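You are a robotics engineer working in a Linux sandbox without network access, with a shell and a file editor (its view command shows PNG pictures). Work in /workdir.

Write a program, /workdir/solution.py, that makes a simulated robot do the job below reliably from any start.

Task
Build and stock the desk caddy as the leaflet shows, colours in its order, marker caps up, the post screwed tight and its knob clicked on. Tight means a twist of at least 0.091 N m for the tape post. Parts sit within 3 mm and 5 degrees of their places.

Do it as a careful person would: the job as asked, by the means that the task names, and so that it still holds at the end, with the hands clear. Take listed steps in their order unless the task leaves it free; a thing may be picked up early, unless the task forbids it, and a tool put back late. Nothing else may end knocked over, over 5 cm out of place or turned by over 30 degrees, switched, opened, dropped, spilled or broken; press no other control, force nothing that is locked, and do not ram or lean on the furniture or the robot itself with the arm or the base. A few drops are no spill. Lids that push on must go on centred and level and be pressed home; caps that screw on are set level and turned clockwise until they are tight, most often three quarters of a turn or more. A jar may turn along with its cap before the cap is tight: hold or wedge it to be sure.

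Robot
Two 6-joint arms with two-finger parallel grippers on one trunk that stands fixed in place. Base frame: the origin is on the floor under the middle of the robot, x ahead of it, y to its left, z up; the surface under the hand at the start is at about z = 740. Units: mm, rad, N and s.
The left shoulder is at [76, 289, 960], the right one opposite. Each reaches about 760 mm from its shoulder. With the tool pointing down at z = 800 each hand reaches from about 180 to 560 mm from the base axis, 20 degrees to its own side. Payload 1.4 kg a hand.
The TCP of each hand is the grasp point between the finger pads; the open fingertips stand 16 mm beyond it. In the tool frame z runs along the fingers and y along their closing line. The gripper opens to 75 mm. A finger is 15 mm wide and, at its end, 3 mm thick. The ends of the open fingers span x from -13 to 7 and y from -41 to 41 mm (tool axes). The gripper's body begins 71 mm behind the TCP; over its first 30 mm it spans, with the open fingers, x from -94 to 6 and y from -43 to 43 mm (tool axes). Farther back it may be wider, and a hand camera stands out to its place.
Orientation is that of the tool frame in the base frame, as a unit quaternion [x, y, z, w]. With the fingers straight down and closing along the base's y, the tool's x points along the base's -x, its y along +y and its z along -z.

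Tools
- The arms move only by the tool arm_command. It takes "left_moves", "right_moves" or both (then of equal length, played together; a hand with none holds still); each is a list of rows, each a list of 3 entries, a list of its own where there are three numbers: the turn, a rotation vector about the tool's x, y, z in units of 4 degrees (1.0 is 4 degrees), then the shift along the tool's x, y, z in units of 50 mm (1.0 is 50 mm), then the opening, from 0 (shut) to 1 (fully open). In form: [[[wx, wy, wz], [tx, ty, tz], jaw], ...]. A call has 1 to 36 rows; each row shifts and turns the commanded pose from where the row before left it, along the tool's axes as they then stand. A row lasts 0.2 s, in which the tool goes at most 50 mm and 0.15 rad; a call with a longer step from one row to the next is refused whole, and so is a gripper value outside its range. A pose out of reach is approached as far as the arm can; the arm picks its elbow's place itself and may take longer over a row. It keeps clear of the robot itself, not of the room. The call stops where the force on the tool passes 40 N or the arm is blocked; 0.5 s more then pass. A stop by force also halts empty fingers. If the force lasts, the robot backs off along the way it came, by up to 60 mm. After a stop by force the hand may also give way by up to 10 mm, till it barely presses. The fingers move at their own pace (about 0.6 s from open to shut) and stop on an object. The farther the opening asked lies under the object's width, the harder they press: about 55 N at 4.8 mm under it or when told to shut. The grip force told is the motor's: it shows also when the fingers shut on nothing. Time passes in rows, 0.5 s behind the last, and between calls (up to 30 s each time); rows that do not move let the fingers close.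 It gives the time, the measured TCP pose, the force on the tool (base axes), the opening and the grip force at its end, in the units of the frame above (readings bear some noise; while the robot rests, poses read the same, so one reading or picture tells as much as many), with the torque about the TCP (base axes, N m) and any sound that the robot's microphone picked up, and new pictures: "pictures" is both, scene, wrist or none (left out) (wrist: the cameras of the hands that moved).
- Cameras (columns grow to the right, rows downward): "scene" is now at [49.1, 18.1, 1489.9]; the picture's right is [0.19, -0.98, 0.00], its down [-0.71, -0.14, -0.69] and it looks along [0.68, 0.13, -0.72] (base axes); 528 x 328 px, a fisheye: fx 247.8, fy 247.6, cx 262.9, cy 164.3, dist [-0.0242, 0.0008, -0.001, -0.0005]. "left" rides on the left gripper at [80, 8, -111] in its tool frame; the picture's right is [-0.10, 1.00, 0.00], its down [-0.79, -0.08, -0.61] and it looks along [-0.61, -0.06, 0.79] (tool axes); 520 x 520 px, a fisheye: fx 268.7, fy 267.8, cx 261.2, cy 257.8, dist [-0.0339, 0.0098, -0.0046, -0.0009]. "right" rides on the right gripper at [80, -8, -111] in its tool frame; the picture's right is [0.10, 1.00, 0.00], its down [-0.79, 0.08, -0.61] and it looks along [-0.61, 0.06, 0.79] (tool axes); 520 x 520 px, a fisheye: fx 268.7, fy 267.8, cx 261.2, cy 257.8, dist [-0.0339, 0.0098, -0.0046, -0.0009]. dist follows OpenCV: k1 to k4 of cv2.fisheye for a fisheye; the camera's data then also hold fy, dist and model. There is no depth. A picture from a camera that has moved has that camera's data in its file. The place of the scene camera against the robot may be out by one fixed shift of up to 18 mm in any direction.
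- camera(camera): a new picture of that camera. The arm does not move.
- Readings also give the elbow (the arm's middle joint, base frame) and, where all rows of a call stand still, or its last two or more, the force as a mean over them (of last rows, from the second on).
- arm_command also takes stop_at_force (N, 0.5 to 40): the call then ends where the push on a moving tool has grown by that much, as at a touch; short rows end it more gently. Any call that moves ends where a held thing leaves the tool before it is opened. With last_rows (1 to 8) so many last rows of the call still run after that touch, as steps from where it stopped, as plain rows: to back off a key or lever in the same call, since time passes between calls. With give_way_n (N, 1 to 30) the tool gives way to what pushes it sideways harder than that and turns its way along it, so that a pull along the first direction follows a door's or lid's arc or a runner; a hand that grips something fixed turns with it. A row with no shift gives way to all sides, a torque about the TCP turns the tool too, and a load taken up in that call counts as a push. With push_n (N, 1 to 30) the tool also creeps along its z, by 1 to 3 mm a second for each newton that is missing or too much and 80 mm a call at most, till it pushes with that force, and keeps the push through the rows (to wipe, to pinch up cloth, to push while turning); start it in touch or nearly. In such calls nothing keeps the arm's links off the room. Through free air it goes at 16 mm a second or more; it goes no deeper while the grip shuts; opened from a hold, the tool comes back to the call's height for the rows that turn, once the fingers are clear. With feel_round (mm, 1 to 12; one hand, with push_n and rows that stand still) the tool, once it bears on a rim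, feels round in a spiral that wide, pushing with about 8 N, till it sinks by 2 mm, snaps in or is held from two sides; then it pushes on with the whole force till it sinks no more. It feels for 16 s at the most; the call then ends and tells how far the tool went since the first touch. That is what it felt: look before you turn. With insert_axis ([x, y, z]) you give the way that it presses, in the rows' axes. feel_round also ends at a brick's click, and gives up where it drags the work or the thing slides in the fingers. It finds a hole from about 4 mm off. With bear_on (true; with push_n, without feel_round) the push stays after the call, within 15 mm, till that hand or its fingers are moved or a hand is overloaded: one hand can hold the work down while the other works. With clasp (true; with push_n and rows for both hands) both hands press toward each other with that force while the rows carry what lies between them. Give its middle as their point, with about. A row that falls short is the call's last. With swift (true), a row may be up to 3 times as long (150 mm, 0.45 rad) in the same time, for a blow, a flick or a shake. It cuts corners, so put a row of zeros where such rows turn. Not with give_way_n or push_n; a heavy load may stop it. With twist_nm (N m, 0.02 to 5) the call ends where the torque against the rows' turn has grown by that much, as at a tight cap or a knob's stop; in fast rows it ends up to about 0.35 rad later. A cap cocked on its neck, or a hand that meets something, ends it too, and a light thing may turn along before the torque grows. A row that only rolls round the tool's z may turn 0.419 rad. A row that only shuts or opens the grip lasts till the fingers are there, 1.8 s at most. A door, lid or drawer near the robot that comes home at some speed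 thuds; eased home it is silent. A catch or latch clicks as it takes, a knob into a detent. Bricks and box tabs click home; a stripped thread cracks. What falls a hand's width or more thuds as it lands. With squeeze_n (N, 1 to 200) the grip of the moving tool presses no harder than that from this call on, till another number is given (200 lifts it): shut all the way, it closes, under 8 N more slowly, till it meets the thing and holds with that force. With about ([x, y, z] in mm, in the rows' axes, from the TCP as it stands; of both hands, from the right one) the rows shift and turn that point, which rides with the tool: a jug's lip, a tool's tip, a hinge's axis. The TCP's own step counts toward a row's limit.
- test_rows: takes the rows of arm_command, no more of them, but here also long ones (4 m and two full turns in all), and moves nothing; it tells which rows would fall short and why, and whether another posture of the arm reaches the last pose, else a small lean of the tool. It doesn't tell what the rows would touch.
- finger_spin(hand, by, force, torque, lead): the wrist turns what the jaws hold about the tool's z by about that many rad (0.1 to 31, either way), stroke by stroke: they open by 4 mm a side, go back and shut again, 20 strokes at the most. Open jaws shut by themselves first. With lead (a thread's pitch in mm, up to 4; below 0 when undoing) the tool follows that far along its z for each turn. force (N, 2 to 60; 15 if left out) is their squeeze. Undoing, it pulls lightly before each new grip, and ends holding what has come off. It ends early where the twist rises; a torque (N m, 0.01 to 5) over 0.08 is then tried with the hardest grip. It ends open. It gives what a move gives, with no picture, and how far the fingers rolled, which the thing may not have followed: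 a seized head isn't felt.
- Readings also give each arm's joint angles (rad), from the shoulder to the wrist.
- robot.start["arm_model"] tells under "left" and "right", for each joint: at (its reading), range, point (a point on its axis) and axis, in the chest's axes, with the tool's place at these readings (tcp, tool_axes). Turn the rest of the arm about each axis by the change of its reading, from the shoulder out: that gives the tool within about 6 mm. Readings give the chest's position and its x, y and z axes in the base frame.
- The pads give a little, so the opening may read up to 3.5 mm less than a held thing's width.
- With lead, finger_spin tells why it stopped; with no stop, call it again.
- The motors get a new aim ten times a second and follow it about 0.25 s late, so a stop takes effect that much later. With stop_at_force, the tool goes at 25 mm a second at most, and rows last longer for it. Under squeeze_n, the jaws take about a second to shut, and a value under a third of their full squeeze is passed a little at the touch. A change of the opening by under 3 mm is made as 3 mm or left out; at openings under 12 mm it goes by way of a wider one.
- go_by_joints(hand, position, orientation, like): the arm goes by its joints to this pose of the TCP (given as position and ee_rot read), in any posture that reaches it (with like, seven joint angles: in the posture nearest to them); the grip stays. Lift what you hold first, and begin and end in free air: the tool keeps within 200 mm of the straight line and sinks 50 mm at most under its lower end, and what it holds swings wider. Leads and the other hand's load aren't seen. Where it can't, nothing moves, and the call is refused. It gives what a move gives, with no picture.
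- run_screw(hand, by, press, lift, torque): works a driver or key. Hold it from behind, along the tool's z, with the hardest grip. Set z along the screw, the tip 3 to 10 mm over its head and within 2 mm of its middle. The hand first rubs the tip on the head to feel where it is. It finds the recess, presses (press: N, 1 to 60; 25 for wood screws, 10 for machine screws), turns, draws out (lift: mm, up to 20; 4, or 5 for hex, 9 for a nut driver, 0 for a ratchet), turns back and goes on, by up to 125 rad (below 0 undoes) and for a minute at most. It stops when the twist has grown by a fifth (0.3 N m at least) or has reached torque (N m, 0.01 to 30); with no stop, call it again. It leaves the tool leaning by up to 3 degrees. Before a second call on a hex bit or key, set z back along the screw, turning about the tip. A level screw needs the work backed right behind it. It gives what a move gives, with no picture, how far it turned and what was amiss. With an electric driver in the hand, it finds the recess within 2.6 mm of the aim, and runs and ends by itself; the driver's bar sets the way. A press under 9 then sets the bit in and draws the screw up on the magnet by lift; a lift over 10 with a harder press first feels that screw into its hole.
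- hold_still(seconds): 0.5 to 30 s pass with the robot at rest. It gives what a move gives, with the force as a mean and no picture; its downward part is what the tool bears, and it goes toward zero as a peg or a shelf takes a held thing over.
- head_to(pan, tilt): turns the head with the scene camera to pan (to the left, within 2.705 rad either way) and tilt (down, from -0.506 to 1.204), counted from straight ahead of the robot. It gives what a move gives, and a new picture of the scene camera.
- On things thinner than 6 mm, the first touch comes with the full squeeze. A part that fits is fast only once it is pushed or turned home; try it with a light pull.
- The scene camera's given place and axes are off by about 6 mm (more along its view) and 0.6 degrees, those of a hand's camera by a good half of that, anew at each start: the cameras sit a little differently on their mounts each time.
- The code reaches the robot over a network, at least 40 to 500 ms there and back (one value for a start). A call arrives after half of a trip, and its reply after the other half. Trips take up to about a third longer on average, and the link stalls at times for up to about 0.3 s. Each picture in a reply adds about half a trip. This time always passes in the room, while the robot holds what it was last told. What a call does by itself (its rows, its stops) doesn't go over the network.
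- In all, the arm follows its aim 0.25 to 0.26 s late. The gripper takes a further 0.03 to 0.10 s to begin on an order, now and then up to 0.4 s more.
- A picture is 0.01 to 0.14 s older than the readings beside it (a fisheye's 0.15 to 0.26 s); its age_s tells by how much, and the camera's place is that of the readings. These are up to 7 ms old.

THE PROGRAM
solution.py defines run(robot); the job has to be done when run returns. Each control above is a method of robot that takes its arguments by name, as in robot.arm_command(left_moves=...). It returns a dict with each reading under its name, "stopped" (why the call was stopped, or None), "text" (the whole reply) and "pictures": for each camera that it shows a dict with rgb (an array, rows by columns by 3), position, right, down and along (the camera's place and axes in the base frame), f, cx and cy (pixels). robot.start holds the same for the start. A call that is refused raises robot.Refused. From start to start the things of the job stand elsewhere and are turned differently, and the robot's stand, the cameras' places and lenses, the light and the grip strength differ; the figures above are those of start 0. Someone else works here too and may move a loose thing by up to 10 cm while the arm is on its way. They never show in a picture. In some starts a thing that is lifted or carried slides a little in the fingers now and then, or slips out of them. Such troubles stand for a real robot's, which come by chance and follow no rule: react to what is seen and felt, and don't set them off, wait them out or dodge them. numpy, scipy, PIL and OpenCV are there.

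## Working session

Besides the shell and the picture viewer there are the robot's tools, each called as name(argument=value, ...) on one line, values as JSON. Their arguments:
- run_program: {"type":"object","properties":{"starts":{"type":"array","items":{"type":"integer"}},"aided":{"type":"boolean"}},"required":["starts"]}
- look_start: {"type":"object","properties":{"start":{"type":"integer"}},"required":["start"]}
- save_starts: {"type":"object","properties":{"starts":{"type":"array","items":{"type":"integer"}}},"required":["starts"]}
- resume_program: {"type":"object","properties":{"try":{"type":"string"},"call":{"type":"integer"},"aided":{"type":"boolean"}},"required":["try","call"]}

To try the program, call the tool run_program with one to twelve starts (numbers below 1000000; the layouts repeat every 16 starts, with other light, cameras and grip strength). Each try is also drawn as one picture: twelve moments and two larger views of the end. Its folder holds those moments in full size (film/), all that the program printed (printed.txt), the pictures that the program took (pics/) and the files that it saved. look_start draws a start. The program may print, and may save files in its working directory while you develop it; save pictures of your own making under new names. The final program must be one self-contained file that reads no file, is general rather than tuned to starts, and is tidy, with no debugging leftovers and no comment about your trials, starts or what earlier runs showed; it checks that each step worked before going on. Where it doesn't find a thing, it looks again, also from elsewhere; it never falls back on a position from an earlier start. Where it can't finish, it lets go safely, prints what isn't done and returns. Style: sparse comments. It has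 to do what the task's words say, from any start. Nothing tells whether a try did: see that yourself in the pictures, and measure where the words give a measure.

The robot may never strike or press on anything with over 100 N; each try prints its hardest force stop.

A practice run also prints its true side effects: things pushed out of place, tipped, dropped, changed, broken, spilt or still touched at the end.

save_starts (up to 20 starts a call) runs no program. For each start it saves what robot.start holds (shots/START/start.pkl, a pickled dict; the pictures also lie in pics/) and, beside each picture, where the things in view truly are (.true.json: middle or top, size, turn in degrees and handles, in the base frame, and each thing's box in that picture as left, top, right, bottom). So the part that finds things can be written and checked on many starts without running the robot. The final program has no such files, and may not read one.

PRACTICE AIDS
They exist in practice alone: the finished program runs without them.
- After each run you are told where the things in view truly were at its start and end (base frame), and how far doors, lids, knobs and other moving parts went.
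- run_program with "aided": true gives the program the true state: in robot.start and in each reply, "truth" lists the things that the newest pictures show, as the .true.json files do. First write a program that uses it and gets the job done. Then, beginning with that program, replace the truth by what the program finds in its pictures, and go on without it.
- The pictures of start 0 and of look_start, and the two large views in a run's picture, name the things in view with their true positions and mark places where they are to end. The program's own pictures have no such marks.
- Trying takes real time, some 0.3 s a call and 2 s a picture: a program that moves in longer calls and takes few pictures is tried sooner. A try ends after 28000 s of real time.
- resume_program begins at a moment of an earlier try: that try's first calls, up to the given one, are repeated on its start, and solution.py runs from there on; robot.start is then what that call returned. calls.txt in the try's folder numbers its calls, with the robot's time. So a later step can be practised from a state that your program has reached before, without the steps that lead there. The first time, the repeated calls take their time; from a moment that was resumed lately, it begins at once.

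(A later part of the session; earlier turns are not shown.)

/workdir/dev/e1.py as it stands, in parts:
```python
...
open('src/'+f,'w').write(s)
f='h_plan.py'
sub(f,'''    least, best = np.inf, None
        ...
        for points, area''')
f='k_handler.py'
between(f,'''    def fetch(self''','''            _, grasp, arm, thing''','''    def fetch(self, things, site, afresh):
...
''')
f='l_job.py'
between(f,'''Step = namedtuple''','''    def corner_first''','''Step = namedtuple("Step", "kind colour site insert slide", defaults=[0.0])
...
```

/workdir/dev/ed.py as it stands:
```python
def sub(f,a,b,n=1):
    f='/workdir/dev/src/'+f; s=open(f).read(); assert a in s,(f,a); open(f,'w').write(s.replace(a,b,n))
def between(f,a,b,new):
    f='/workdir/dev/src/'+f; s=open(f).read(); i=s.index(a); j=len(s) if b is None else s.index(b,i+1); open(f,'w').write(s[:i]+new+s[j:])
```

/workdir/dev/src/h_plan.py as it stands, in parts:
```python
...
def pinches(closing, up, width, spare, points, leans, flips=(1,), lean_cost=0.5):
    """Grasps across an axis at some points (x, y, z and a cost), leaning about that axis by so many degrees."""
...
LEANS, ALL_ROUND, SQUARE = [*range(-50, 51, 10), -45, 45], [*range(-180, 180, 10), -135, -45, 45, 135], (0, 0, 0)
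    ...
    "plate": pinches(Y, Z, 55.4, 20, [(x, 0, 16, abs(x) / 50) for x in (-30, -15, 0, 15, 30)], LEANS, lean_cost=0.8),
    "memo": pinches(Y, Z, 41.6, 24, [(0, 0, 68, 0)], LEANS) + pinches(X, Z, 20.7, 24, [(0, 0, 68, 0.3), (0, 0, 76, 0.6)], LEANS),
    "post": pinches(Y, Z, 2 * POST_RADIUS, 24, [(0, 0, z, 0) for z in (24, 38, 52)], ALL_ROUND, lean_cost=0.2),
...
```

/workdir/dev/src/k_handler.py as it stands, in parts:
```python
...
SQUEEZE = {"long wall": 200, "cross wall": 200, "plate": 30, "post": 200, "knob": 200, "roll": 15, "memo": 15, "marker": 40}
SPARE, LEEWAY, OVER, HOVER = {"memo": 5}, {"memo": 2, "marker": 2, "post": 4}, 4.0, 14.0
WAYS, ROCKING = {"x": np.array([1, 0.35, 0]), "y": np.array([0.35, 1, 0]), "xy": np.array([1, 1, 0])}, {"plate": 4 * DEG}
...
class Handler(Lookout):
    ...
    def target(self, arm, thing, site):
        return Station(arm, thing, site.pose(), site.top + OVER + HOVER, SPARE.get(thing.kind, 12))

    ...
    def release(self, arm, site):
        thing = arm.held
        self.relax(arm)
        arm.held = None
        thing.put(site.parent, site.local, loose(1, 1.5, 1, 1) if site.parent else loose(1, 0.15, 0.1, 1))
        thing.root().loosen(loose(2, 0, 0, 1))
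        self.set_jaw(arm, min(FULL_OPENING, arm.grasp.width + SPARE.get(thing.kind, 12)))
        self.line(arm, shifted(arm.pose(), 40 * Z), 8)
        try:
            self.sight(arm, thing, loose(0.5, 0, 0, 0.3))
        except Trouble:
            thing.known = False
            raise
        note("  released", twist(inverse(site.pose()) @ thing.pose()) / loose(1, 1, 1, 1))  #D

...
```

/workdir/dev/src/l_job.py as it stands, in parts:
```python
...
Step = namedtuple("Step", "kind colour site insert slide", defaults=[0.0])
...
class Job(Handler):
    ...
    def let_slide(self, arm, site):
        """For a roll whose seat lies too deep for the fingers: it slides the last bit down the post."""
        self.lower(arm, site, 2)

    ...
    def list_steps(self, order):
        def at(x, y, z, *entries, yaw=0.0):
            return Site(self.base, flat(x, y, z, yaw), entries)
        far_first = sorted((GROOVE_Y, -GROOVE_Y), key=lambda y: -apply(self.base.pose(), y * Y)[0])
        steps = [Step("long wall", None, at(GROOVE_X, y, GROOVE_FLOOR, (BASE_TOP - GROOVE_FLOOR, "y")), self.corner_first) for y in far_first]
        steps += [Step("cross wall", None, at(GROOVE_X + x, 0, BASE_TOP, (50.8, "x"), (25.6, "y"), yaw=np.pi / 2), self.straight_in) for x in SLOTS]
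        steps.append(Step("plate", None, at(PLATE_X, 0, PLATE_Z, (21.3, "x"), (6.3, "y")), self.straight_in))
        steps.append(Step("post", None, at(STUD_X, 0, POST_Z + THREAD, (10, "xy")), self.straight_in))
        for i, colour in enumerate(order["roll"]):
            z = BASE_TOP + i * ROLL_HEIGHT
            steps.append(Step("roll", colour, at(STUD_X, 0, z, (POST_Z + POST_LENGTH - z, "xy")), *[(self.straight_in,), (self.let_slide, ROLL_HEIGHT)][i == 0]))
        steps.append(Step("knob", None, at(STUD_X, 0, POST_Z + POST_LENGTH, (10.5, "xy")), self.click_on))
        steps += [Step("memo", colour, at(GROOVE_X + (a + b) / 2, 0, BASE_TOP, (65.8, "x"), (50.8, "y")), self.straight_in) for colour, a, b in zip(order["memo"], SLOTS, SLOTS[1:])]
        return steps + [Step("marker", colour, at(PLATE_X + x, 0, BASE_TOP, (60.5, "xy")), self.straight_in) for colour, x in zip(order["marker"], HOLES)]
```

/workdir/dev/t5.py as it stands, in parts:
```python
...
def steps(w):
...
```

```bash
cd /workdir/dev; cat src/b_parts.py; sed -n 1,45p src/j_lookout.py
```

```text
# ---------------------------------------------------------------- parts

TABLE = 740.0
BASE_TOP, GROOVE_FLOOR, GROOVE_X, GROOVE_Y, STUD_X = 13.5, 7.5, -37.3, 25.0, 106.5
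WALL_TOP, SLOTS = 56.8, (-81.7, -52.6, -23.6, 81.7)
HOLES = (-32.0, 0.0, 32.0)
RACK_FLOOR, LONG_RACK, CROSS_RACK, MARKER_RACK = 4.0, (-21, 21), (-57, -19, 19, 57), (-46, 0, 46)
POST_RADIUS, POST_LENGTH, POST_FOOT, KNOB_RADIUS = 13.2, 67.0, 1.8, 18.6
ROLL_HEIGHT, MARKER_RADIUS = 15.0, 6.45
LEAFLET_SIZE, LEAFLET_LEAN, LEAFLET_DEPTH = (427.0, 304.0), 29.5 * DEG, 192.0
PALETTES = {"roll": ("black", "orange", "purple", "white"), "memo": ("pink", "yellow"), "marker": ("blue", "green", "red")}
# Where the leaflet's panels draw the parts of a kind, in the order of their places on the caddy.
DRAWN = {
    "roll": [[(-21.8, 131.7), (-21.8, 146.7), (79.8, 135.3), (79.8, 150)]],
    "memo": [[(18.8, 66.3), (26.8, 64.7)], [(116.8, 46.3), (127.2, 46.3)]],
    "marker": [[(-64.5, 62.3), (-55.8, 61.3), (-47.2, 59.7)], [(36.8, 69.7), (46.5, 68), (55.5, 66)]],
}
UPRIGHT = (X, Z, -Y)
FULL_OPENING = 75.0
DECK_CORNER, MAST = (165, 430, 860), (-50, 0)
DECK = Solid(corners((-100, -DECK_CORNER[1], TABLE), DECK_CORNER))
CAMERA_SOLIDS = [Solid(corners((70, -22, -134), (104, 22, -99))), Solid(rod((-15, 0, -116), (85, 0, -116), 12))]


def base_shape():
    shape = Shape().box((-141, -48, 0), (141, 48, BASE_TOP))
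    for y in (-GROOVE_Y, GROOVE_Y):
        shape.prism(rectangle((GROOVE_X - 94.1, y - 3.1), (GROOVE_X + 94.1, y + 3.1)), 0, BASE_TOP, hole=True)
    shape.lathe([(3, BASE_TOP), (3, 23), (0.8, 26)], STUD_X)
    return shape.paint(grid(np.linspace(-132, 132, 12), (-40, -10, 10, 40), [BASE_TOP]), Z)


def long_wall_shape():
    outline, top = [(-93.5, 0), (93.5, 0), (93.5, WALL_TOP)], WALL_TOP
    for x in SLOTS[::-1]:
        outline += [(x + 4.5, top), (x + 3, top - 1.5), (x + 3, 31.6), (x - 3, 31.6), (x - 3, top - 1.5), (x - 4.5, top)]
    shape = Shape().prism(outline + [(-93.5, top)], -2.5, 2.5, UPRIGHT).fill(corners((-93.5, -2.5, 0), (93.5, 2.5, 31.6)))
    for a, b in zip((-96.5,) + SLOTS, SLOTS + (96.5,)):
        shape.fill(corners((a + 3, -2.5, 30), (b - 3, 2.5, top)))
    for side in (-1, 1):
        shape.paint(grid((-88, -67, -38, -8, 15, 40, 67, 88), [2.5 * side], (22, 45)), side * Y)
    return shape.paint(grid((-67, -38, -8, 15, 40, 67), [0], [top]), Z)


def cross_wall_shape():
    arch = [(39 * np.cos(a), 51.4 + 14.4 * np.sin(a)) for a in np.linspace(0, np.pi, 19)]
    outline = [(-39, 0)]
    for x in (-GROOVE_Y, GROOVE_Y):
        outline += [(x - 3.05, 0), (x - 3.05, 26), (x + 3.05, 26), (x + 3.05, 0)]
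    shape = Shape().prism(outline + [(39, 0)] + arch, -2.5, 2.5, UPRIGHT)
    shape.fill([(x, y, z) for x, z in arch[::2] + [(-39, 26), (39, 26)] for y in (-2.5, 2.5)])
    for a, b in ((-39, -28.05), (-21.95, 21.95), (28.05, 39)):
        shape.fill(corners((a, -2.5, 0), (b, 2.5, 28)))
    for side in (-1, 1):
        shape.paint(grid((-30, -10, 10, 30), [2.5 * side], (36, 52)), side * Y)
    return shape.paint(np.array([(x, 0, z) for x, z in arch[5:14:2]]), Z)


def rack_shape(x, y, z, grooves=(), reach=0.0):
    shape = Shape().box((-x, -y, 0), (x, y, z))
    for at in grooves:
        shape.prism(rectangle((-reach, at - 3), (reach, at + 3)), 0, z, hole=True)
    top = np.r_[grid(np.linspace(5 - x, x - 5, 6), (5 - y, y - 5), [z]), grid((5 - x, x - 5), np.linspace(5 - y, y - 5, 5), [z])]
    return shape.paint(top, Z)


def plate_shape():
    half = [(21.5, 0), (21.5, 6.3), (27.7, 6.3), (27.7, 16)]
    shape = Shape().prism(half + [(-y, z) for y, z in half[::-1]], -49.5, 49.5, (Y, Z, X))
    shape.fill(corners((-49.5, -27.7, 6.3), (49.5, 27.7, 16))).fill(corners((-49.5, -21.5, 0), (49.5, 21.5, 7)))
    for x in HOLES:
        shape.circle(7.2, 16, 1, x, hole=True).circle(7.2, 0, -1, x, hole=True)
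    shape.paint(grid((-43, -16, 16, 43), (-14, 14), [0]), -Z)
    return shape.paint(np.r_[grid((-43, -21, 0, 21, 43), (-21, 21), [16]), grid((-16, 16), [0], [16])], Z)


def post_shape():
    r, h = POST_RADIUS, POST_LENGTH
    shape = Shape().lathe([(r - 0.5, POST_FOOT), (r, POST_FOOT + 0.5), (r, h - 3), (r - 2.3, h)]).fill(rod(0 * Z, 3 * Z, 6))
    shape.circle(r - 0.5, POST_FOOT, -1).circle(r - 2.3, h, 1)
    shape.lathe([(3.9, h), (3.9, h + 9), (2.9, h + 10.2)]).circle(2.9, h + 10.2, 1)
    for z in (8, 24, 40, 54):
        shape.paint(r * spokes(10) + z * Z, spokes(10))
    return shape


def knob_shape():
    r = KNOB_RADIUS
    shape = Shape().lathe([(r - 0.4, 0), (r, 0.8), (r, 10.5), (14.9, 17.4), (5.9, 19.6)])
    shape.circle(r - 0.4, 0, -1).circle(4.1, 0, -1, hole=True).circle(14.9, 17.4, 1)
    return shape.paint(9 * spokes(8) + 19 * Z, Z).paint(11 * spokes(8), -Z).paint(r * spokes(8) + 6 * Z, spokes(8))


def roll_shape():
    shape = Shape().cylinder(21, 0, ROLL_HEIGHT).circle(14.4, ROLL_HEIGHT, 1, hole=True)
    return shape.paint(18.8 * spokes(16) + ROLL_HEIGHT * Z, Z).paint(21 * spokes(16) + 7.5 * Z, spokes(16))


def memo_shape():
    shape = Shape().box((-10.35, -20.8, 0), (10.35, 20.8, 77.8)).paint(grid((-5, 5), (-15, 0, 15), [77.8]), Z)
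    for side in (-1, 1):
        shape.paint(grid([10.35 * side], (-14, 14), (10, 40, 68)), side * X)
        shape.paint(grid([0], [20.8 * side], (10, 40, 68)), side * Y)
    return shape


def marker_shape():
    r = MARKER_RADIUS
    shape = Shape().lathe([(r - 0.8, 0), (r, 1), (r, 119.3), (r - 1, 122.3)]).circle(r - 0.8, 0, -1).circle(r - 1, 122.3, 1)
    for z in (44.3, 76.6, 83.3):
        shape.circle(r, z, 0)
    for z in (52, 68, 92, 102, 112):
        shape.paint(r * spokes(10) + z * Z, spokes(10))
    return shape


def leaflet_shape():
    (w, h), (across, up, out) = LEAFLET_SIZE, LEAFLET_PLANE[:3, :3].T
    shape = Shape().prism(rectangle((-w / 2, 0), (w / 2, h)), -0.1, 0, (across, up, out))
    shape.fill(apply(LEAFLET_PLANE, corners((-w / 2, 0, -4), (w / 2, h, 0)))).fill(corners((2, -w / 2, 0), (LEAFLET_DEPTH, w / 2, 3)))
    shape.fill(np.r_[apply(LEAFLET_PLANE, grid((-w / 3, w / 3), (0, h), [-2])), grid([LEAFLET_DEPTH], (-w / 3, w / 3), [0])])
    return shape.paint(apply(LEAFLET_PLANE, grid(np.linspace(5 - w / 2, w / 2 - 5, 9), np.linspace(5, h - 5, 6), [0])), out)


def finger_shape(side):
    """One finger of the shut hand, in the tool's axes."""
    inner, outer = [(5.3, 0, 16), (7, 0, -2), (6.4, 3.4, -53)], [(6.2, 2.7, 16), (6.2, 7.6, -11.4), (6.5, 22.7, -48.6)]
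    back = [(-3.2, 0, 16), (-15.4, 0, 3.3), (-37.3, 1.5, -21.2)]
    inner, outer, back = (np.array(P, float) * (1, side, 1) for P in (inner, outer, back))
    shape = Shape()
    for P, normal in ((outer, side * Y), (back, -side * Y), (inner, -side * Y)):
        for a, b in zip(P, P[1:]):
            shape.line(a, b, normal, normal if P is back else X)
    shape.line(inner[0], outer[0], X, X, 1.0)
    shape.fill(np.r_[inner[:2], outer[:2], back[:2], np.array([(-3.2, 2.7, 16), (7, 0, -11), (-28, 0, -11), (-28, 6, -11)]) * (1, side, 1)])
    root = [(7, 0, -2), (6.2, 7.6, -11.4), (-28, 0, -11), (-28, 6, -11), (6.5, 4, -60), (6.5, 25, -60), (6.5, 22.7, -48.6), (-70, 4, -60),
            (-62, 25, -60), (-60, 3, -47), (-60, 12, -47)]
    shape.fill(np.array(root) * (1, side, 1))
    return shape.fill(corners((-96, 3 * side, -72), (5, 26 * side, -55)))


def palm_shape():
    shape = Shape().fill(corners((-96, -44, -84), (7, 44, -61))).fill(rod((-44, 0, -80), (-44, 0, -200), 32))
    shape.solids += CAMERA_SOLIDS
    return shape.fill(corners((-96, -18, -104), (-70, 18, -80)))


LEAFLET_PLANE = frame(R=rot(Y, LEAFLET_LEAN) @ np.array([-Y, Z, -X]).T)
SHAPES = {
    "base": base_shape(), "long wall": long_wall_shape(), "cross wall": cross_wall_shape(), "plate": plate_shape(),
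    "post": post_shape(), "knob": knob_shape(), "roll": roll_shape(), "memo": memo_shape(), "marker": marker_shape(),
    "long rack": rack_shape(103, 38, 15.3, LONG_RACK, 94), "cross rack": rack_shape(48.2, 74.2, 15, CROSS_RACK, 39.5),
    "marker rack": rack_shape(69.5, 21.8, 34.3),
    "leaflet": leaflet_shape(), "left finger": finger_shape(-1), "right finger": finger_shape(1), "palm": palm_shape(),
}


def resting(kind, up, period):
    """The pose of a part that rests on the table at the origin with one of its axes up, and the turns to try."""
    shape = SHAPES[kind]
    R = np.eye(3) if up[2] > 0.5 else rot(X, np.pi) if up[2] < -0.5 else rot(np.cross(up, Z), np.pi / 2)
    place = -R @ shape.centre * (1, 1, 0) + (TABLE - (shape.points @ R[2]).min()) * Z
    return frame(place, R), np.arange(0, period + 1e-6, (6 if shape.radius > 80 else 12) * DEG)


USUAL_RESTS = {
    "leaflet": [(frame((0, 0, TABLE)), np.arange(-30, 31, 5) * DEG)], "base": [resting("base", Z, 2 * np.pi)],
    "post": [resting("post", X, 2 * np.pi), resting("post", Z, 0)], "knob": [resting("knob", Z, 0)], "roll": [resting("roll", Z, 0)],
    **{kind: [resting(kind, Z, np.pi)] for kind in ("long rack", "cross rack", "marker rack", "plate", "memo")},
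}
OTHER_RESTS = {
    "long wall": [resting("long wall", Y, 2 * np.pi), resting("long wall", Z, np.pi)],
    "cross wall": [resting("cross wall", Y, 2 * np.pi), resting("cross wall", Z, np.pi)],
    "plate": [resting("plate", -Z, np.pi), resting("plate", Y, 2 * np.pi)], "marker": [resting("marker", X, 2 * np.pi)],
    "knob": [resting("knob", X, 2 * np.pi), resting("knob", -Z, 0)],
    "roll": [resting("roll", X, np.pi)], "memo": [resting("memo", up, np.pi) for up in (X, Y)],
}
# ---------------------------------------------------------------- keeping track of things

SURVEY = (((340, 430, 960), 10, 0, 0), ((470, 400, 960), -15, 22, 10), ((440, 170, 990), 15, 20, -10), ((330, 170, 950), -35, 0, 0))
LANDMARKS = ("leaflet", "base", "long rack", "cross rack", "marker rack", "plate")
LOOKOUTS = grid((300, 520), (-420, -140, 140, 420), [TABLE])
IN_RACK = loose(0.5, 0.1, 0.5, 0.3)
RACKS = {
    "long wall": ("long rack", "teal", grid([0], LONG_RACK, [RACK_FLOOR]), (11.3, "y")),
    "cross wall": ("cross rack", "cream", grid([0], CROSS_RACK, [RACK_FLOOR]), (11.0, "xy")),
    "marker": ("marker rack", PALETTES["marker"], grid(MARKER_RACK, [0], [RACK_FLOOR]), (30.3, "xy")),
}


class Site(namedtuple("Site", "parent local entries", defaults=[()])):
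    """A place for a thing, on another or on the table. Its entries are the heights over it at which the thing
    has to find its way in, each with the directions in which the fit is close."""

    @property
    def top(self):
        return self.entries[0][0] if self.entries else 0.0

    def pose(self):
        return self.local if self.parent is None else self.parent.pose() @ self.local

    def axes(self):
        return (np.eye(4) if self.parent is None else self.parent.pose()) @ frame(self.local[:3, 3])

    def off_by(self, offsets):
        """The poses of a thing that is off this place by some motions, given in upright axes."""
        return self.axes() @ offsets @ frame(R=self.local[:3, :3])

    def offset(self, thing):
        return inverse(self.axes()) @ thing.pose() @ frame(R=self.local[:3, :3].T)

    def raised(self, height):
        return Site(self.parent, shifted(self.local, height * Z), [(entry - height, way) for entry, way in self.entries])

    def turned(self, symmetry):
        return self._replace(local=self.local @ symmetry)

    def error(self, thing):
        """How far a thing is from here, in mm and degrees."""
        offsets = inverse(self.pose() @ SYMMETRIES[thing.kind]) @ thing.pose()
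        offset = offsets[np.argmax(offsets[:, 0, 0])]
        tilt = angle_between(offset[:3, 2], Z) if len(offsets) > 2 else norm(rotvec(offset[:3, :3]))
```

```bash
cd /workdir/runs; for s in 121:677 123:752 123:674 117:579 119:746 115:587 124:239; do d=042_start${s%:*}; n=${s#*:}; echo "== $s"; grep -v "sight\|travel\|settle" $d/log.txt | awk -v n=$n '{k=substr($1,2)+0; if (k<=n+1 && (k>=n-9 || ($2=="plan" && k>n-60))) print}' | cut -c1-150 | tail -13; done
```

```text
== 121:677
[626] plan yellow memo left 1.54 lean 10.00 (1.2 0.0 74.9) None 
[655] plan pink memo left 1.51 lean 10.00 (1.2 0.0 74.9) None 
[669]   approach <e0.98 c0.95 s0.88 n111> (-1.0 -1.3 -5.4 -0.4 0.3 0.1) grip (0.3 0.1 -1.3 0.1 0.0 0.0)
[670]   ready (-0.6 -1.3 -3.1 -0.3 0.1 0.1)
[671]   entry 65.80 (-1.0 0.1 57.8) (-3.0 0.4 0.7)
[672]   entry 50.80 (-1.8 -1.8 41.4) (-4.1 0.7 -0.7)
[673]   stage 25.43 (-1.5 -0.1 24.8) (-1.1 -0.7 1.0)
[674]   stage 9.43 (-0.5 1.4 9.8) (-0.8 1.0 0.8)
[675]   stage -3.50 (1.7 2.2 8.5) (5.7 0.9 7.1)
[676]   stage -3.50 (2.4 2.5 8.9) (-2.2 0.6 4.1)
[677]   stage -3.50 (2.4 2.3 8.4) (-5.7 0.9 4.6)
[677] TROUBLE the pink memo is held up
== 123:752
[703] plan yellow memo left 0.80 lean 30.00 (0.0 3.5 82.1) None 
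[731] plan pink memo left 0.62 lean 40.00 (4.5 0.0 73.4) None 
[743]   approach <e0.84 c0.92 s0.60 n61> (-3.0 1.3 19.6 0.8 1.3 -0.1) grip (0.7 -0.0 -1.8 0.1 -0.7 -0.1)
[745]   approach <e0.92 c0.94 s0.73 n37> (-1.4 -3.0 -4.3 -0.7 0.7 -0.0) grip (0.7 -0.0 -1.8 0.2 -0.7 -0.0)
[746]   ready (-1.3 0.2 -1.2 0.0 0.6 0.0)
[747]   entry 65.80 (-0.9 -1.1 56.3) (-3.7 -0.3 0.7)
[748]   entry 50.80 (-0.9 0.1 40.3) (-4.7 0.7 -0.1)
[749]   stage 16.27 (-0.4 -0.0 18.5) (0.2 0.9 2.7)
[750]   stage -3.50 (3.6 -0.2 18.2) (-0.6 1.5 7.0)
[751]   stage -3.50 (4.8 0.3 17.8) (-8.5 1.2 5.8)
[752]   stage -3.50 (5.4 1.5 18.6) (-9.0 2.7 4.5)
[752] TROUBLE the pink memo is held up
== 123:674
[622] plan white roll right 1.75 lean 10.00 (1.2 0.0 18.4) None 
[645] plan knob right 1.16 lean 45.00 (-4.9 0.0 18.4) None 
[665]   entry 10.50 (-0.3 4.7 10.1) (-5.3 -2.9 1.0)
[666]   entry 10.50 (1.1 3.1 9.8) (-6.2 -3.4 1.3)
[667]   entry 10.50 (-1.4 6.7 10.5) (-5.5 -2.3 2.0)
[668]   entry 10.50 (0.8 0.6 8.5) (-6.5 -2.5 3.3)
[669]   entry 10.50 (0.9 4.6 9.9) (-6.4 -3.7 0.8)
[670]   entry 10.50 (-2.2 6.3 10.3) (-5.7 -3.5 1.7)
[671]   entry 10.50 (0.9 -0.4 8.1) (-3.4 -1.0 2.7)
[672]   entry 10.50 (0.1 6.5 10.1) (-4.3 -2.5 2.4)
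[673]   entry 10.50 (0.9 0.5 8.0) (-6.5 -2.5 1.3)
[674]   entry 10.50 (1.3 2.5 9.4) (-6.8 -2.1 2.7)
[674] TROUBLE the knob does not go in
== 117:579
[532] plan black roll right 1.91 lean 10.00 (1.2 0.0 18.4) None 
[557] plan white roll right 1.91 lean 10.00 (1.2 0.0 18.4) None 
[571]   approach <e0.90 c0.54 s0.84 n118> (0.6 0.8 0.7 -0.2 -0.1 -0.2) grip (0.6 -0.2 -1.7 0.2 0.2 0.0)
[572]   ready (0.9 -1.8 -3.0 -0.2 -0.1 -0.1)
[573]   entry 20.20 (0.1 0.3 12.7) (-5.7 -1.4 0.0)
[574]   stage -3.50 (0.0 1.0 2.7) (0.1 -0.4 3.8)
[574]   down (0.0 1.0 2.7 0.1 0.1 -0.1) force (0.1 -0.4 3.8)
[575]   seen (-1.0 0.3 3.8 -0.1 0.2 0.0) force (-0.6 0.1 3.3)
[579]   released (-0.4 0.3 3.1 0.1 -0.3 -0.0)
[579] TROUBLE the white roll does not sit right
== 119:746
[698] plan black roll right 1.63 lean 20.00 (-2.4 0.0 20.1) None 
[723] plan white roll right 1.86 lean 10.00 (1.2 0.0 18.4) None 
[738]   approach <e0.71 c0.44 s0.87 n121> (0.9 -0.5 -3.2 -0.4 0.1 -0.0) grip (1.5 -0.0 0.1 0.1 -1.7 -0.0)
[739]   ready (-0.5 -1.0 -2.4 -0.5 0.0 0.1)
[740]   entry 20.20 (-0.3 1.5 14.2) (-6.4 -3.6 0.8)
[741]   stage -3.50 (-0.1 1.3 1.8) (4.3 1.5 5.3)
[741]   down (-0.1 1.3 1.8 0.2 -0.1 -0.1) force (4.3 1.5 5.3)
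[742]   seen (-0.4 0.9 1.8 0.0 0.2 -0.1) force (4.4 2.8 3.9)
[746]   released (-0.3 -0.8 2.9 0.2 -0.4 0.0)
[746] TROUBLE the white roll does not sit right
== 115:587
[541] plan black roll right 1.63 lean 20.00 (-2.4 0.0 20.1) None 
[566] plan white roll right 1.63 lean 20.00 (-2.4 0.0 20.1) None 
[578]   approach <e0.72 c0.00 s0.80 n116> (-1.6 -1.4 13.7 0.0 0.2 0.4) grip (-1.7 -0.2 -3.0 -0.2 -0.3 0.1)
[580]   approach <e0.66 c0.03 s0.86 n125> (1.2 0.1 -1.9 0.0 0.3 -0.1) grip (-1.7 -0.2 -2.9 -0.1 -0.3 0.1)
[581]   ready (2.2 -1.4 -1.4 -0.1 -0.4 -0.1)
[582]   entry 20.20 (-3.5 3.0 20.4) (0.1 -0.9 4.4)
[583]   entry 20.20 (-3.8 4.1 18.9) (-5.0 -3.1 1.5)
[584]   entry 20.20 (-0.1 -0.1 11.4) (-9.2 -5.6 0.2)
[585]   stage -3.50 (0.3 -0.1 7.2) (-0.6 -0.1 6.5)
[586]   stage -3.50 (0.5 -0.2 6.8) (-2.7 -1.8 3.0)
[587]   stage -3.50 (0.8 -0.2 6.0) (-7.7 -5.7 2.1)
[587] TROUBLE the white roll is held up
== 124:239
[191] plan plate left 1.92 lean 10.00 (-1.2 0.0 22.9) None 
[228] plan post right 1.50 lean 60.00 (-6.1 0.0 55.5) None 
[239] TROUBLE the right hand has met something
```

```bash
cd /workdir/runs; awk '{k=substr($1,2)+0; if (k>=228 && k<=262) print}' 042_start124/log.txt | cut -c1-200 | head -30; grep -n "^ *23[6-9]\b\|^ *240\b" 042_start124/calls.txt | cut -c1-200; echo; awk '{k=substr($1,2)+0; if (k>=645 && k<=702) print}' 042_start123/log.txt | grep -v "sight\|travel" | cut -c1-170 | grep -v "press" | head -40
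```

```text
[228] plan post right 1.50 lean 60.00 (-6.1 0.0 55.5) None 
[233]   sight post <e0.60 c0.81 s0.98 n114>
[235]   sight post <e0.63 c0.67 s0.98 n114>
[236]    settle (-0.2 1.3 8.6)
[237]    settle (-0.5 1.6 8.5)
[238]    settle (-0.9 2.0 8.6)
[239]    settle (-0.8 2.3 8.6)
[239] TROUBLE the right hand has met something
[242] plan post right 1.26 lean 45.00 (4.9 0.0 42.9) None 
[245]   sight post <e0.82 c0.50 s0.98 n164>
[247]   sight post <e0.85 c0.50 s0.98 n162>
[248]    settle (-0.9 -1.8 -2.2)
[249]    settle (-0.1 -0.9 -1.7)
[249]   at grasp (1.7 0.6 0.7 -0.2 0.1 0.1)
[250]   width 25.70 grip 56.20
[252]   held <e0.82 c0.50 s0.82 n134> width 25.70 (-1.6 -0.0 -0.8 -0.1 -0.5 -0.1)
[255]     miss black roll <e0.39 c0.24 s1.00 n146 NO> 1 far 307.84
[255]   sight base <e1.00 c0.65 s0.20 n122>
[255]   approach <e0.86 c0.50 s0.81 n131> (-1.2 -1.5 10.8 -0.3 0.4 0.0) grip (-1.6 0.0 -0.7 -0.0 -0.3 -0.0)
[257]     miss black roll <e0.41 c0.28 s1.00 n146 NO> 2 far 300.52
[257]   sight base <e1.00 c0.53 s0.21 n129>
[257]   approach <e0.88 c0.50 s0.83 n135> (-1.1 -1.1 0.7 -0.2 0.5 0.1) grip (-1.5 0.0 -0.7 0.0 -0.3 -0.0)
[258]   ready (-0.0 -1.4 -2.7 -0.5 -0.2 0.3)
[259]   entry 10.00 (0.0 1.6 6.2) (-4.3 -5.6 4.2)
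[260]   entry 10.00 (-1.0 0.6 1.9) (-1.5 -2.1 1.1)
[261]   stage -3.50 (-0.6 0.6 -0.8) (0.4 2.9 3.8)
[261]   down (-0.6 0.6 -0.8 0.2 0.1 0.0) force (0.4 2.9 3.8)
[262]     miss black roll <e0.38 c0.29 s1.00 n146 NO> 3 far 290.46
[262]   seen (-0.6 -0.2 -0.4 -0.0 0.0 -0.3) force (0.3 2.7 2.6)
236:236 588.7 s arm_command
237:237 590.5 s arm_command
238:238 592.4 s arm_command
239:239 594.2 s arm_command
240:240 595.3 s arm_command

[645] plan knob right 1.16 lean 45.00 (-4.9 0.0 18.4) None 
[651]    settle (-1.1 0.5 0.3)
[651]   at grasp (0.6 0.5 -0.9 -0.0 0.2 -0.1)
[652]   width 36.60 grip 57.00
[654]   held <e0.79 c0.02 s0.76 n81> width 36.60 (0.6 -0.1 1.0 0.0 -0.9 -0.0)
[657]   approach <e0.81 c0.43 s0.78 n85> (-2.8 -0.7 11.2 -0.7 0.3 1.0) grip (0.1 -0.1 1.7 0.2 -0.7 -0.2)
[659]   approach <e0.70 c0.62 s0.82 n92> (-0.6 0.2 0.4 -0.2 0.0 0.0) grip (-0.0 -0.1 1.8 0.2 -0.7 -0.2)
[660]   ready (-1.1 0.9 0.8 0.1 0.1 0.2)
[661]   entry 10.50 (-1.8 3.7 10.3) (-3.1 -1.6 3.4)
[662]   entry 10.50 (-1.9 5.4 10.1) (-3.6 -1.1 3.8)
[663]   entry 10.50 (0.1 2.9 9.6) (-0.2 0.0 3.8)
[664]   entry 10.50 (0.2 5.9 10.4) (-2.6 -0.3 2.5)
[665]   entry 10.50 (-0.3 4.7 10.1) (-5.3 -2.9 1.0)
[666]   entry 10.50 (1.1 3.1 9.8) (-6.2 -3.4 1.3)
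[667]   entry 10.50 (-1.4 6.7 10.5) (-5.5 -2.3 2.0)
[668]   entry 10.50 (0.8 0.6 8.5) (-6.5 -2.5 3.3)
[669]   entry 10.50 (0.9 4.6 9.9) (-6.4 -3.7 0.8)
[670]   entry 10.50 (-2.2 6.3 10.3) (-5.7 -3.5 1.7)
[671]   entry 10.50 (0.9 -0.4 8.1) (-3.4 -1.0 2.7)
[672]   entry 10.50 (0.1 6.5 10.1) (-4.3 -2.5 2.4)
[673]   entry 10.50 (0.9 0.5 8.0) (-6.5 -2.5 1.3)
[674]   entry 10.50 (1.3 2.5 9.4) (-6.8 -2.1 2.7)
[674] TROUBLE the knob does not go in
[681]   second look <e0.92 c0.50 s0.29 n34> (-0.9 0.0 2.9 0.0 2.4 -0.0)
[686]   approach <e0.70 c0.41 s0.77 n82> (-4.1 -1.5 15.0 -0.2 0.6 0.1) grip (-1.2 -0.0 2.9 0.1 1.9 -0.2)
[688]   approach <e0.65 c0.69 s0.76 n83> (0.3 -0.2 0.1 -0.3 0.1 -0.1) grip (-1.2 -0.1 2.9 0.2 1.9 -0.3)
[689]   ready (-1.6 0.9 -0.9 0.1 0.3 0.1)
[690]   entry 10.50 (0.1 1.1 8.9) (-1.3 0.9 4.3)
[691]   entry 10.50 (0.2 2.1 9.6) (-5.5 -1.8 3.1)
[692]   entry 10.50 (0.3 0.5 7.8) (-6.9 -2.9 2.6)
[693]   entry 10.50 (0.8 1.9 9.2) (-5.5 -2.0 3.3)
[694]   entry 10.50 (0.5 0.9 2.1) (-3.3 -1.7 0.3)
[695]   stage 2.00 (-1.0 0.2 2.7) (3.3 2.7 -0.5)
[695]   down (-1.0 0.2 2.7 0.0 -0.1 0.2) force (3.3 2.7 -0.5)
[698] ODD {'heard': 'snap'}
[702]   released (-0.5 -0.1 -0.0 -0.3 0.1 -0.0)
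[702] === checkpoint 13
```

```bash
cd /workdir/dev; cat src/i_rig.py; cat src/f_arm.py
```

```text
# ---------------------------------------------------------------- the robot

HEAD_TILT = 1.05


def tool_pose(side, place, yaw=0.0, lean=0.0, roll=0.0):
    """A pose of the left hand, or its mirror image for the right: turned, leaning forward and rolled by so many degrees."""
    return frame(np.multiply(place, (1, side, 1)), rot(Z, side * yaw * DEG) @ rot(Y, -lean * DEG) @ rot(X, -side * roll * DEG) @ DOWN)


ASIDE, SHOWING = ((190, 500, 1010), 50), ((370, 90, 1010), 0, 20)


class Rig:
    """Moves the arms and takes pictures, keeping the estimate up to date."""

    def __init__(self, robot):
        self.robot, self.world = robot, World()
        self.arms = [Arm(self.world, name, robot.start) for name in ("left", "right")]
        self.head, self.sounds, self.errand, self.attempt = None, "", None, 0

    def call(self, tool, **arguments):
        reply = getattr(self.robot, tool)(**arguments)
        odd(tool, reply); record(self, tool, reply)  #D
        self.sounds += str(reply.get("heard")) * ("heard" in reply)
        for arm in self.arms:
            arm.read(reply)
        if reply["stopped"]:
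            for arm in self.arms:
                if arm.name + "_moves" in arguments:
                    self.lose_command(arm)
        for arm in self.arms:
            if arm.held and (arm.width < arm.grasp.width / 2 - 1 or "left the tool" in str(reply["stopped"]) and arm.name + "_moves" in arguments):
                thing, arm.held = arm.held, None
                thing.parent, thing.local, thing.known = None, shifted(thing.pose(), (TABLE - thing.lowest()) * Z), False
                raise Trouble(f"the {thing} has slipped out of the hand")
        return reply

    def lose_command(self, arm):
        """After a stop the robot goes on from about where the hand is."""
        arm.command = linkage(arm.side, arm.q)[0]

    def other(self, arm):
        return self.arms[arm is self.arms[0]]

    def look(self, arm=None):
        """Takes in a picture of a hand's camera, or of the head's."""
        if arm:
            reply = self.call("arm_command", **{arm.name + "_moves": arm.rows([arm.command])}, pictures="wrist")
            picture = Picture(reply["pictures"][arm.name], arm.camera)
        else:
            data = (self.robot.camera(camera="scene") if self.head else self.call("head_to", pan=0, tilt=HEAD_TILT))["pictures"]["scene"]
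            self.head = self.head or Body(self.world, "camera", None, None, camera_pose(data), loose(11, 11, 0.6, 0.6))
            picture = Picture(data, self.head)
        snap(self, picture)  #D
        self.world.look(picture)
        show(self, picture)  #D
        return picture

    def sync(self, arm):
        """Makes the commanded pose exactly known again; the hand has to be in free air."""
        here = linkage(arm.side, np.clip(arm.q + arm.trim, JOINT_LOW + 0.01, JOINT_HIGH - 0.01))[0]
        with suppress(self.robot.Refused):
            self.call("go_by_joints", hand=arm.name, position=here[:3, 3].tolist(), orientation=Rotation.from_matrix(here[:3, :3]).as_quat().tolist())
            arm.command, arm.push = here, np.zeros(6)

    def play(self, arm, rows, **options):
        """Runs rows; False if the robot has stopped them."""
        for i in range(0, len(rows), 36):
            if self.call("arm_command", **{arm.name + "_moves": rows[i:i + 36]}, **options)["stopped"]:
                return False
        return True

    def follow(self, arm, qs, free=True, newtons=0.0):
        """Takes the joints through a series of angles, one row each."""
        done = self.play(arm, arm.rows(arm.lead(qs, newtons)) + arm.rows([arm.command]))
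        if done and free and np.abs(arm.aim - arm.q).max() > 0.06:
            note("SHORT", (arm.aim - arm.q) * 1000)  #D
            self.lose_command(arm)
            arm.berth += 4
            return False
        if done and free:
            arm.learn()
        return done

    def trace(self, arm, tools, free=True, newtons=0.0):
        return self.follow(arm, arm.joints_to(np.array(tools))[0], free, newtons)

    def line(self, arm, tool, stride=12.0, free=True):
        """Moves the tool straight to a pose, slowing down at the end."""
        start = arm.pose()
        step = twist(inverse(start) @ tool)
        length = max(norm(step[:3]), 250 * norm(step[3:]), 0.1)
        left = np.r_[np.arange(9, length, stride)[::-1], 5, 2.5, 1, 0]
        return self.trace(arm, [blend(tool, start, t) for t in left[left < length] / length], free)

    def settle(self, arm, tool):
        for tolerance in (1.5, 2, 3, 6):
            if not self.line(arm, tool, 8):
                break
            note("   settle", arm.pose()[:3, 3] - tool[:3, 3])  #D
            if norm(arm.pose()[:3, 3] - tool[:3, 3]) < tolerance:
                return
        raise Trouble(f"the {arm.name} hand has met something")

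    def bodies(self, arm):
        """The convex bodies that go with a hand as it moves."""
        load = carried(arm.held, arm.held.local) if arm.held else []
        return hand_solids(arm.width if arm.held else max(arm.width, arm.jaw)) + load

    def travel(self, arm, tool, alone=True):
        """Takes the tool to a pose, round everything in the way."""
        if alone:
            self.step_aside(self.other(arm))
        self.errand = arm, tool
        self.sync(arm)
        goal = arm.joints_to(tool)[0]
        path = plan_path(arm, goal, self.bodies(arm))
        if path is None:
            raise Trouble(f"no free way for the {arm.name} hand")
        ending = goal + np.outer((0.45, 0.2, 0.07, 0), np.r_[[arm.angles()], path][-2] - goal)
        if not self.follow(arm, np.r_[path[:-1], ending]):
            raise Trouble(f"the {arm.name} hand was stopped on its way")

    def note_mishap(self):
        if self.errand:
            self.errand[0].mishaps.append(self.errand[1])
        self.errand = None

    def forget_mishaps(self):
        self.errand = None
        for arm in self.arms:
            arm.mishaps.clear()

    def is_aside(self, arm):
        return norm(arm.pose()[:3, 3] - tool_pose(arm.side, *ASIDE)[:3, 3]) < 40

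    def step_aside(self, arm):
        if not self.is_aside(arm):
            self.sync(arm)
            path = plan_path(arm, arm.joints_to(tool_pose(arm.side, *ASIDE))[0], self.bodies(arm))
            if path is None or not self.follow(arm, path):
                raise Trouble(f"the {arm.name} hand can't get out of the way")

    def set_jaw(self, arm, opening, squeeze=200):
        arm.jaw = float(opening)
        self.play(arm, arm.rows([arm.command] * (5 if squeeze < 200 else 2)), squeeze_n=squeeze)

    def relax(self, arm):
        """Takes the command back to where the hand is, so that it presses on nothing."""
        arm.push = np.zeros(6)
        self.play(arm, arm.rows([linkage(arm.side, arm.q + arm.trim)[0]]))
# ---------------------------------------------------------------- the arms

FRICTION_BAND = np.array([4.6, 14.5, 8, 5.3, 7.2, 7.4]) * 1e-3
STIFFNESS = np.array([80.0, 80, 80, 40, 15, 15])
OFFSETS, FLEX, PLAY, STAND, WANDER = (slice(6 * i, 6 * i + 6) for i in range(5))
WANDER_SPREAD = np.array([0.08, 0.05, 0.05, 0.1, 0.08, 0.08]) * DEG
BALL_RADIUS = 48.0
BALL = Solid(BALL_RADIUS * unit(grid(*[(-1, 0, 1)] * 3)))


def read_pose(reply, name):
    return frame(reply[name + "_position"], Rotation.from_quat(reply[name + "_ee_rot"]).as_matrix())


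def camera_pose(data):
    u, _, vt = np.linalg.svd(np.array([data["right"], data["down"], data["along"]], float).T)
    return frame(data["position"], u @ vt)


class Arm:
    """Where a hand truly is: its joint readings, corrected by errors that the pictures reveal."""

    def __init__(self, world, name, start):
        self.world, self.name, self.side = world, name, 1 if name == "left" else -1
        self.errors = np.zeros(30)
        self.errors[FLEX] = np.array([0, 0.04, 0.04, 0.5, 0.9, 0]) * DEG
        self.errors[PLAY] = np.array([-0.16, -0.04, 0, 0, -0.04, -0.05]) * DEG
        self.at = world.enrol(self, np.r_[np.array([1, 1, 1, 2.5, 2, 2.5, 0, 0.06, 0.08, 0.25, 0.6, 0.5]) * DEG,
                                          np.full(6, 0.03 * DEG), loose(9, 9, 0.5, 0.01), WANDER_SPREAD])
        self.lag, self.push, self.trim, self.band = np.zeros(6), np.zeros(6), np.zeros(6), FRICTION_BAND
        self.command, self.jaw, self.held, self.grasp, self.berth = read_pose(start, name), FULL_OPENING, None, None, 2.0
        self.mishaps = []
        self.q = self.aim = joints_for(self.side, self.command)[0]
        mount = inverse(read_pose(start, name)) @ camera_pose(start["pictures"][name])
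        self.camera = Body(world, "camera", None, self, mount, loose(2.8, 2.8, 0.35, 0.35))
        self.fingers = [Body(world, kind, None, self, np.eye(4)) for kind in ("left finger", "right finger")]
        self.palm = Body(world, "palm", None, self, np.eye(4))
        self.read(start)
        world.arms.append(self)

    def read(self, reply):
        q = joints_for(self.side, read_pose(reply, self.name))[0]
        self.lag = np.clip(self.lag + (q - self.q) / 0.003, -1, 1)
        self.unsettle(np.exp(-np.maximum(np.abs(q - self.q) - 0.001, 0) / 0.02))
        self.q, self.width = q, reply[self.name + "_gripper_width"]
        self.force, self.torque = np.array(reply[self.name + "_force"]), np.array(reply[self.name + "_wrist_torque"])
        self.grip = reply[self.name + "_grip_force"]  #D
        for finger, sign in zip(self.fingers, (-1, 1)):
            finger.local = frame(sign * self.width / 2 * Y)
        self.cached = None

    def unsettle(self, kept, more=1.0):
        at = slice(self.at.start + WANDER.start, self.at.stop)
        self.errors[WANDER] *= kept
        self.world.forget(at, kept * np.ones(6), more * WANDER_SPREAD * np.sqrt(1 - kept ** 2))
        self.cached = None

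    def nudge(self, d):
        self.errors += d
        self.cached = None

    def stand(self):
        return frame(shoulder(self.side)) @ motion(self.errors[STAND]) @ frame(-shoulder(self.side))

    def bias(self, q):
        return self.errors[OFFSETS] + self.errors[FLEX] * joint_loads(self.side, q)

    def true_pose(self, q):
        return self.stand() @ linkage(self.side, q + self.bias(q))[0]

    def joints_to(self, T):
        """The angles at which the tool truly has this pose, and the stretch left."""
        q, spare = joints_for(self.side, inverse(self.stand()) @ T)
        return q - self.bias(q - self.bias(q)), spare

    def state(self):
        if self.cached is None:
            loads = joint_loads(self.side, self.q)
            T, points, axes = linkage(self.side, self.angles() + self.bias(self.q))
            stand = self.stand()
            points, axes = apply(stand, points), axes @ stand[:3, :3].T
            J = np.r_[np.cross(points, axes).T, axes.T]
            self.cached = stand @ T, np.c_[J, J * loads, J * self.lag, adjoint(frame(shoulder(self.side))), J]
        return self.cached

    def pose(self):
        return self.state()[0]

    def jacobian(self):
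        J = np.zeros((6, len(self.world.covariance)))
        J[:, self.at] = self.state()[1]
        return J

    def balls(self, q):
        """The centres of balls that cover the links between the shoulder and the hand."""
        _, P, axes = linkage(self.side, q + self.bias(q))
        elbow, wrist, hand = P[..., 2, :], P[..., 3, :], P[..., 4, :]
        bend = elbow + FOREARM[0] * spin(2, -self.side * q[..., 0]) @ spin(1, q[..., 1] + q[..., 2]) @ X
        centres = [P[..., 1, :] + t * (elbow - P[..., 1, :]) for t in (0.4, 0.6, 0.8, 1)] + [wrist, hand]
        centres += [wrist + t * (bend - wrist) for t in (0.2, 0.4, 0.6, 0.8, 1)] + [hand + 58 * self.side * axes[..., 4, :]]
        return apply(self.stand(), np.stack(centres, -2))

    def solids(self):
        """The convex bodies of the whole arm, each with its owner and pose."""
        hand = [(body, solid, body.pose()) for body in self.fingers + [self.palm] for solid in body.shape.solids]
        return hand + [(self, BALL, frame(centre)) for centre in self.balls(self.q)]

    def blockers(self, picture):
        if picture.camera is self.camera:
            return [entry + (1.5,) for entry in self.solids() if entry[0] is not self and entry[1] not in CAMERA_SOLIDS]
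        return [entry + (4.0,) for entry in self.solids()]

    def mishaps_at(self, tools):
        """How often things have gone wrong lately with the tool about at each of some poses."""
        return sum((norm(tools[:, :3, 3] - T[:3, 3]) < 30) & ((tools[:, :3, :3] * T[:3, :3]).sum((1, 2)) > 2.9) for T in self.mishaps)

    def angles(self):
        """The readings, corrected by the joints' present play."""
        return self.q + self.errors[PLAY] * self.lag + self.errors[WANDER]

    def lead(self, qs, newtons=0.0):
        """The poses to command so that the joints go through these angles in spite of play and friction, pressing down if held up."""
        poses, last = [], self.angles()
        for q in qs:
            self.push = np.where(np.abs(q - last) > 0.0007, np.sign(q - last), 0.6 * self.push)
            self.aim, last = q - self.errors[PLAY] * np.where(np.abs(self.push) == 1, self.push, self.lag) - self.errors[WANDER], q
            T, points, axes = linkage(self.side, q)
            strain = newtons * np.cross(axes, points - T[:3, 3])[:, 2] / 1000 / STIFFNESS
            poses.append(linkage(self.side, np.clip(self.aim + self.band * self.push + self.trim + strain, JOINT_LOW, JOINT_HIGH))[0])
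        return poses

    def learn(self):
        """Adapts the allowance for friction to where a free move has ended."""
        with open("learn.pkl", "ab") as f: pickle.dump((LOG["calls"], self.side, self.aim, self.q, self.push, self.band, self.trim), f)  #D
        miss = np.clip(self.aim - self.q, -0.01, 0.01) * (np.abs(self.push) == 1)
        self.band = np.clip(self.band + 0.04 * miss * self.push, 0.5 * FRICTION_BAND, 2 * FRICTION_BAND)
        self.trim += 0.04 * miss

    def rows(self, poses):
        """The rows that take the command through these poses."""
        rows = []
        for T in poses:
            start, step = self.command, twist(inverse(self.command) @ T)
            count = int(max(norm(step[:3]) / 49, norm(step[3:]) / 0.147)) + 1
            for k in range(count):
                following = blend(start, T, (k + 1) / count)
                step, self.command = twist(inverse(self.command) @ following), following
                rows.append([(step[3:] / (4 * DEG)).tolist(), (step[:3] / 50).tolist(), self.jaw / FULL_OPENING])
        return rows
```

```bash
cd /workdir/dev; cat > _e.py <<'EOT'
from ed import *
sub('h_plan.py','pinches(Y, Z, 41.6, 24, [(0, 0, 68, 0)], LEANS) + pinches(X, Z, 20.7, 24, [(0, 0, 68, 0.3), (0, 0, 76, 0.6)], LEANS)',
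 'pinches(Y, Z, 41.6, 24, [(0, 0, 71, 0)], LEANS) + pinches(X, Z, 20.7, 24, [(0, 0, 71, 0.2), (0, 0, 76, 0.6)], LEANS)')
sub('k_handler.py','SPARE, LEEWAY, OVER, HOVER = {"memo": 5}, {"memo": 2, "marker": 2, "post": 4}, 4.0, 14.0','SPARE, LEEWAY, OVER, HOVER = 12.0, {"memo": 2, "marker": 2, "post": 4}, 4.0, 14.0')
sub('k_handler.py','site.top + OVER + HOVER, SPARE.get(thing.kind, 12))','site.top + OVER + HOVER, SPARE)')
sub('k_handler.py','arm.grasp.width + SPARE.get(thing.kind, 12))','arm.grasp.width + SPARE)')
sub('l_job.py','"""For a roll whose seat lies too deep for the fingers: it slides the last bit down the post."""','"""For a thing whose seat lies too deep for the fingers: it slides the last bit down the post or between the walls."""')
sub('l_job.py','''        steps += [Step("memo", colour, at(GROOVE_X + (a + b) / 2, 0, BASE_TOP, (65.8, "x"), (50.8, "y")), self.straight_in) for colour, a, b in zip(order["memo"], SLOTS, SLOTS[1:])]
''','''        for colour, a, b in zip(order["memo"], SLOTS, SLOTS[1:]):
            steps.append(Step("memo", colour, at(GROOVE_X + (a + b) / 2, 0, BASE_TOP, (65.8, "x"), (50.8, "y")), self.let_slide, 16.0))
''')
EOT
python _e.py; cat dry16.sh; cat shake.py | head -40; grep -n "SPARE" src/*.py *.py | head
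```

```text
export OMP_NUM_THREADS=1; cd /workdir/dev; (timeout 570 python dry.py $1 0 1 2 3 4 5 6 15 > ../tmp/o1 2>&1 &  timeout 570 python dry.py $1 7 8 9 10 11 12 13 14 > ../tmp/o2 2>&1; wait); cat ../tmp/o1 ../tmp/o2 | cut -c1-400
from dry import *
import dry
def mk(seed):
    def shake(job):
        rng=np.random.default_rng(seed); b=job.base
        d=np.array([rng.uniform(4,14),rng.uniform(-10,10),0]); a=rng.choice((-1,1))*rng.uniform(2,6)*DEG
        b.local=shifted(turned(b.local,a*Z,b.centre()),d)
        rel=job.release
        def release(arm,site):
            t=arm.held; rel(arm,site)
            if site.parent is b and t.kind in('memo','marker'): t.local=shifted(turned(t.local,rng.normal(size=3)*(1,1,0)*0.5*DEG,t.local[:3,3]),rng.uniform(-1.5,1.5,3)*(1,1,0))
        job.release=release
    return shake
for n in sys.argv[2:]: run(int(n),shake=mk(int(sys.argv[1])*16+int(n)))
src/k_handler.py:4:SPARE, LEEWAY, OVER, HOVER = 12.0, {"memo": 2, "marker": 2, "post": 4}, 4.0, 14.0
src/k_handler.py:26:        return Station(arm, thing, site.pose(), site.top + OVER + HOVER, SPARE)
src/k_handler.py:286:        self.set_jaw(arm, min(FULL_OPENING, arm.grasp.width + SPARE))
_e.py:4:sub('k_handler.py','SPARE, LEEWAY, OVER, HOVER = {"memo": 5}, {"memo": 2, "marker": 2, "post": 4}, 4.0, 14.0','SPARE, LEEWAY, OVER, HOVER = 12.0, {"memo": 2, "marker": 2, "post": 4}, 4.0, 14.0')
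_e.py:5:sub('k_handler.py','site.top + OVER + HOVER, SPARE.get(thing.kind, 12))','site.top + OVER + HOVER, SPARE)')
_e.py:6:sub('k_handler.py','arm.grasp.width + SPARE.get(thing.kind, 12))','arm.grasp.width + SPARE)')
```

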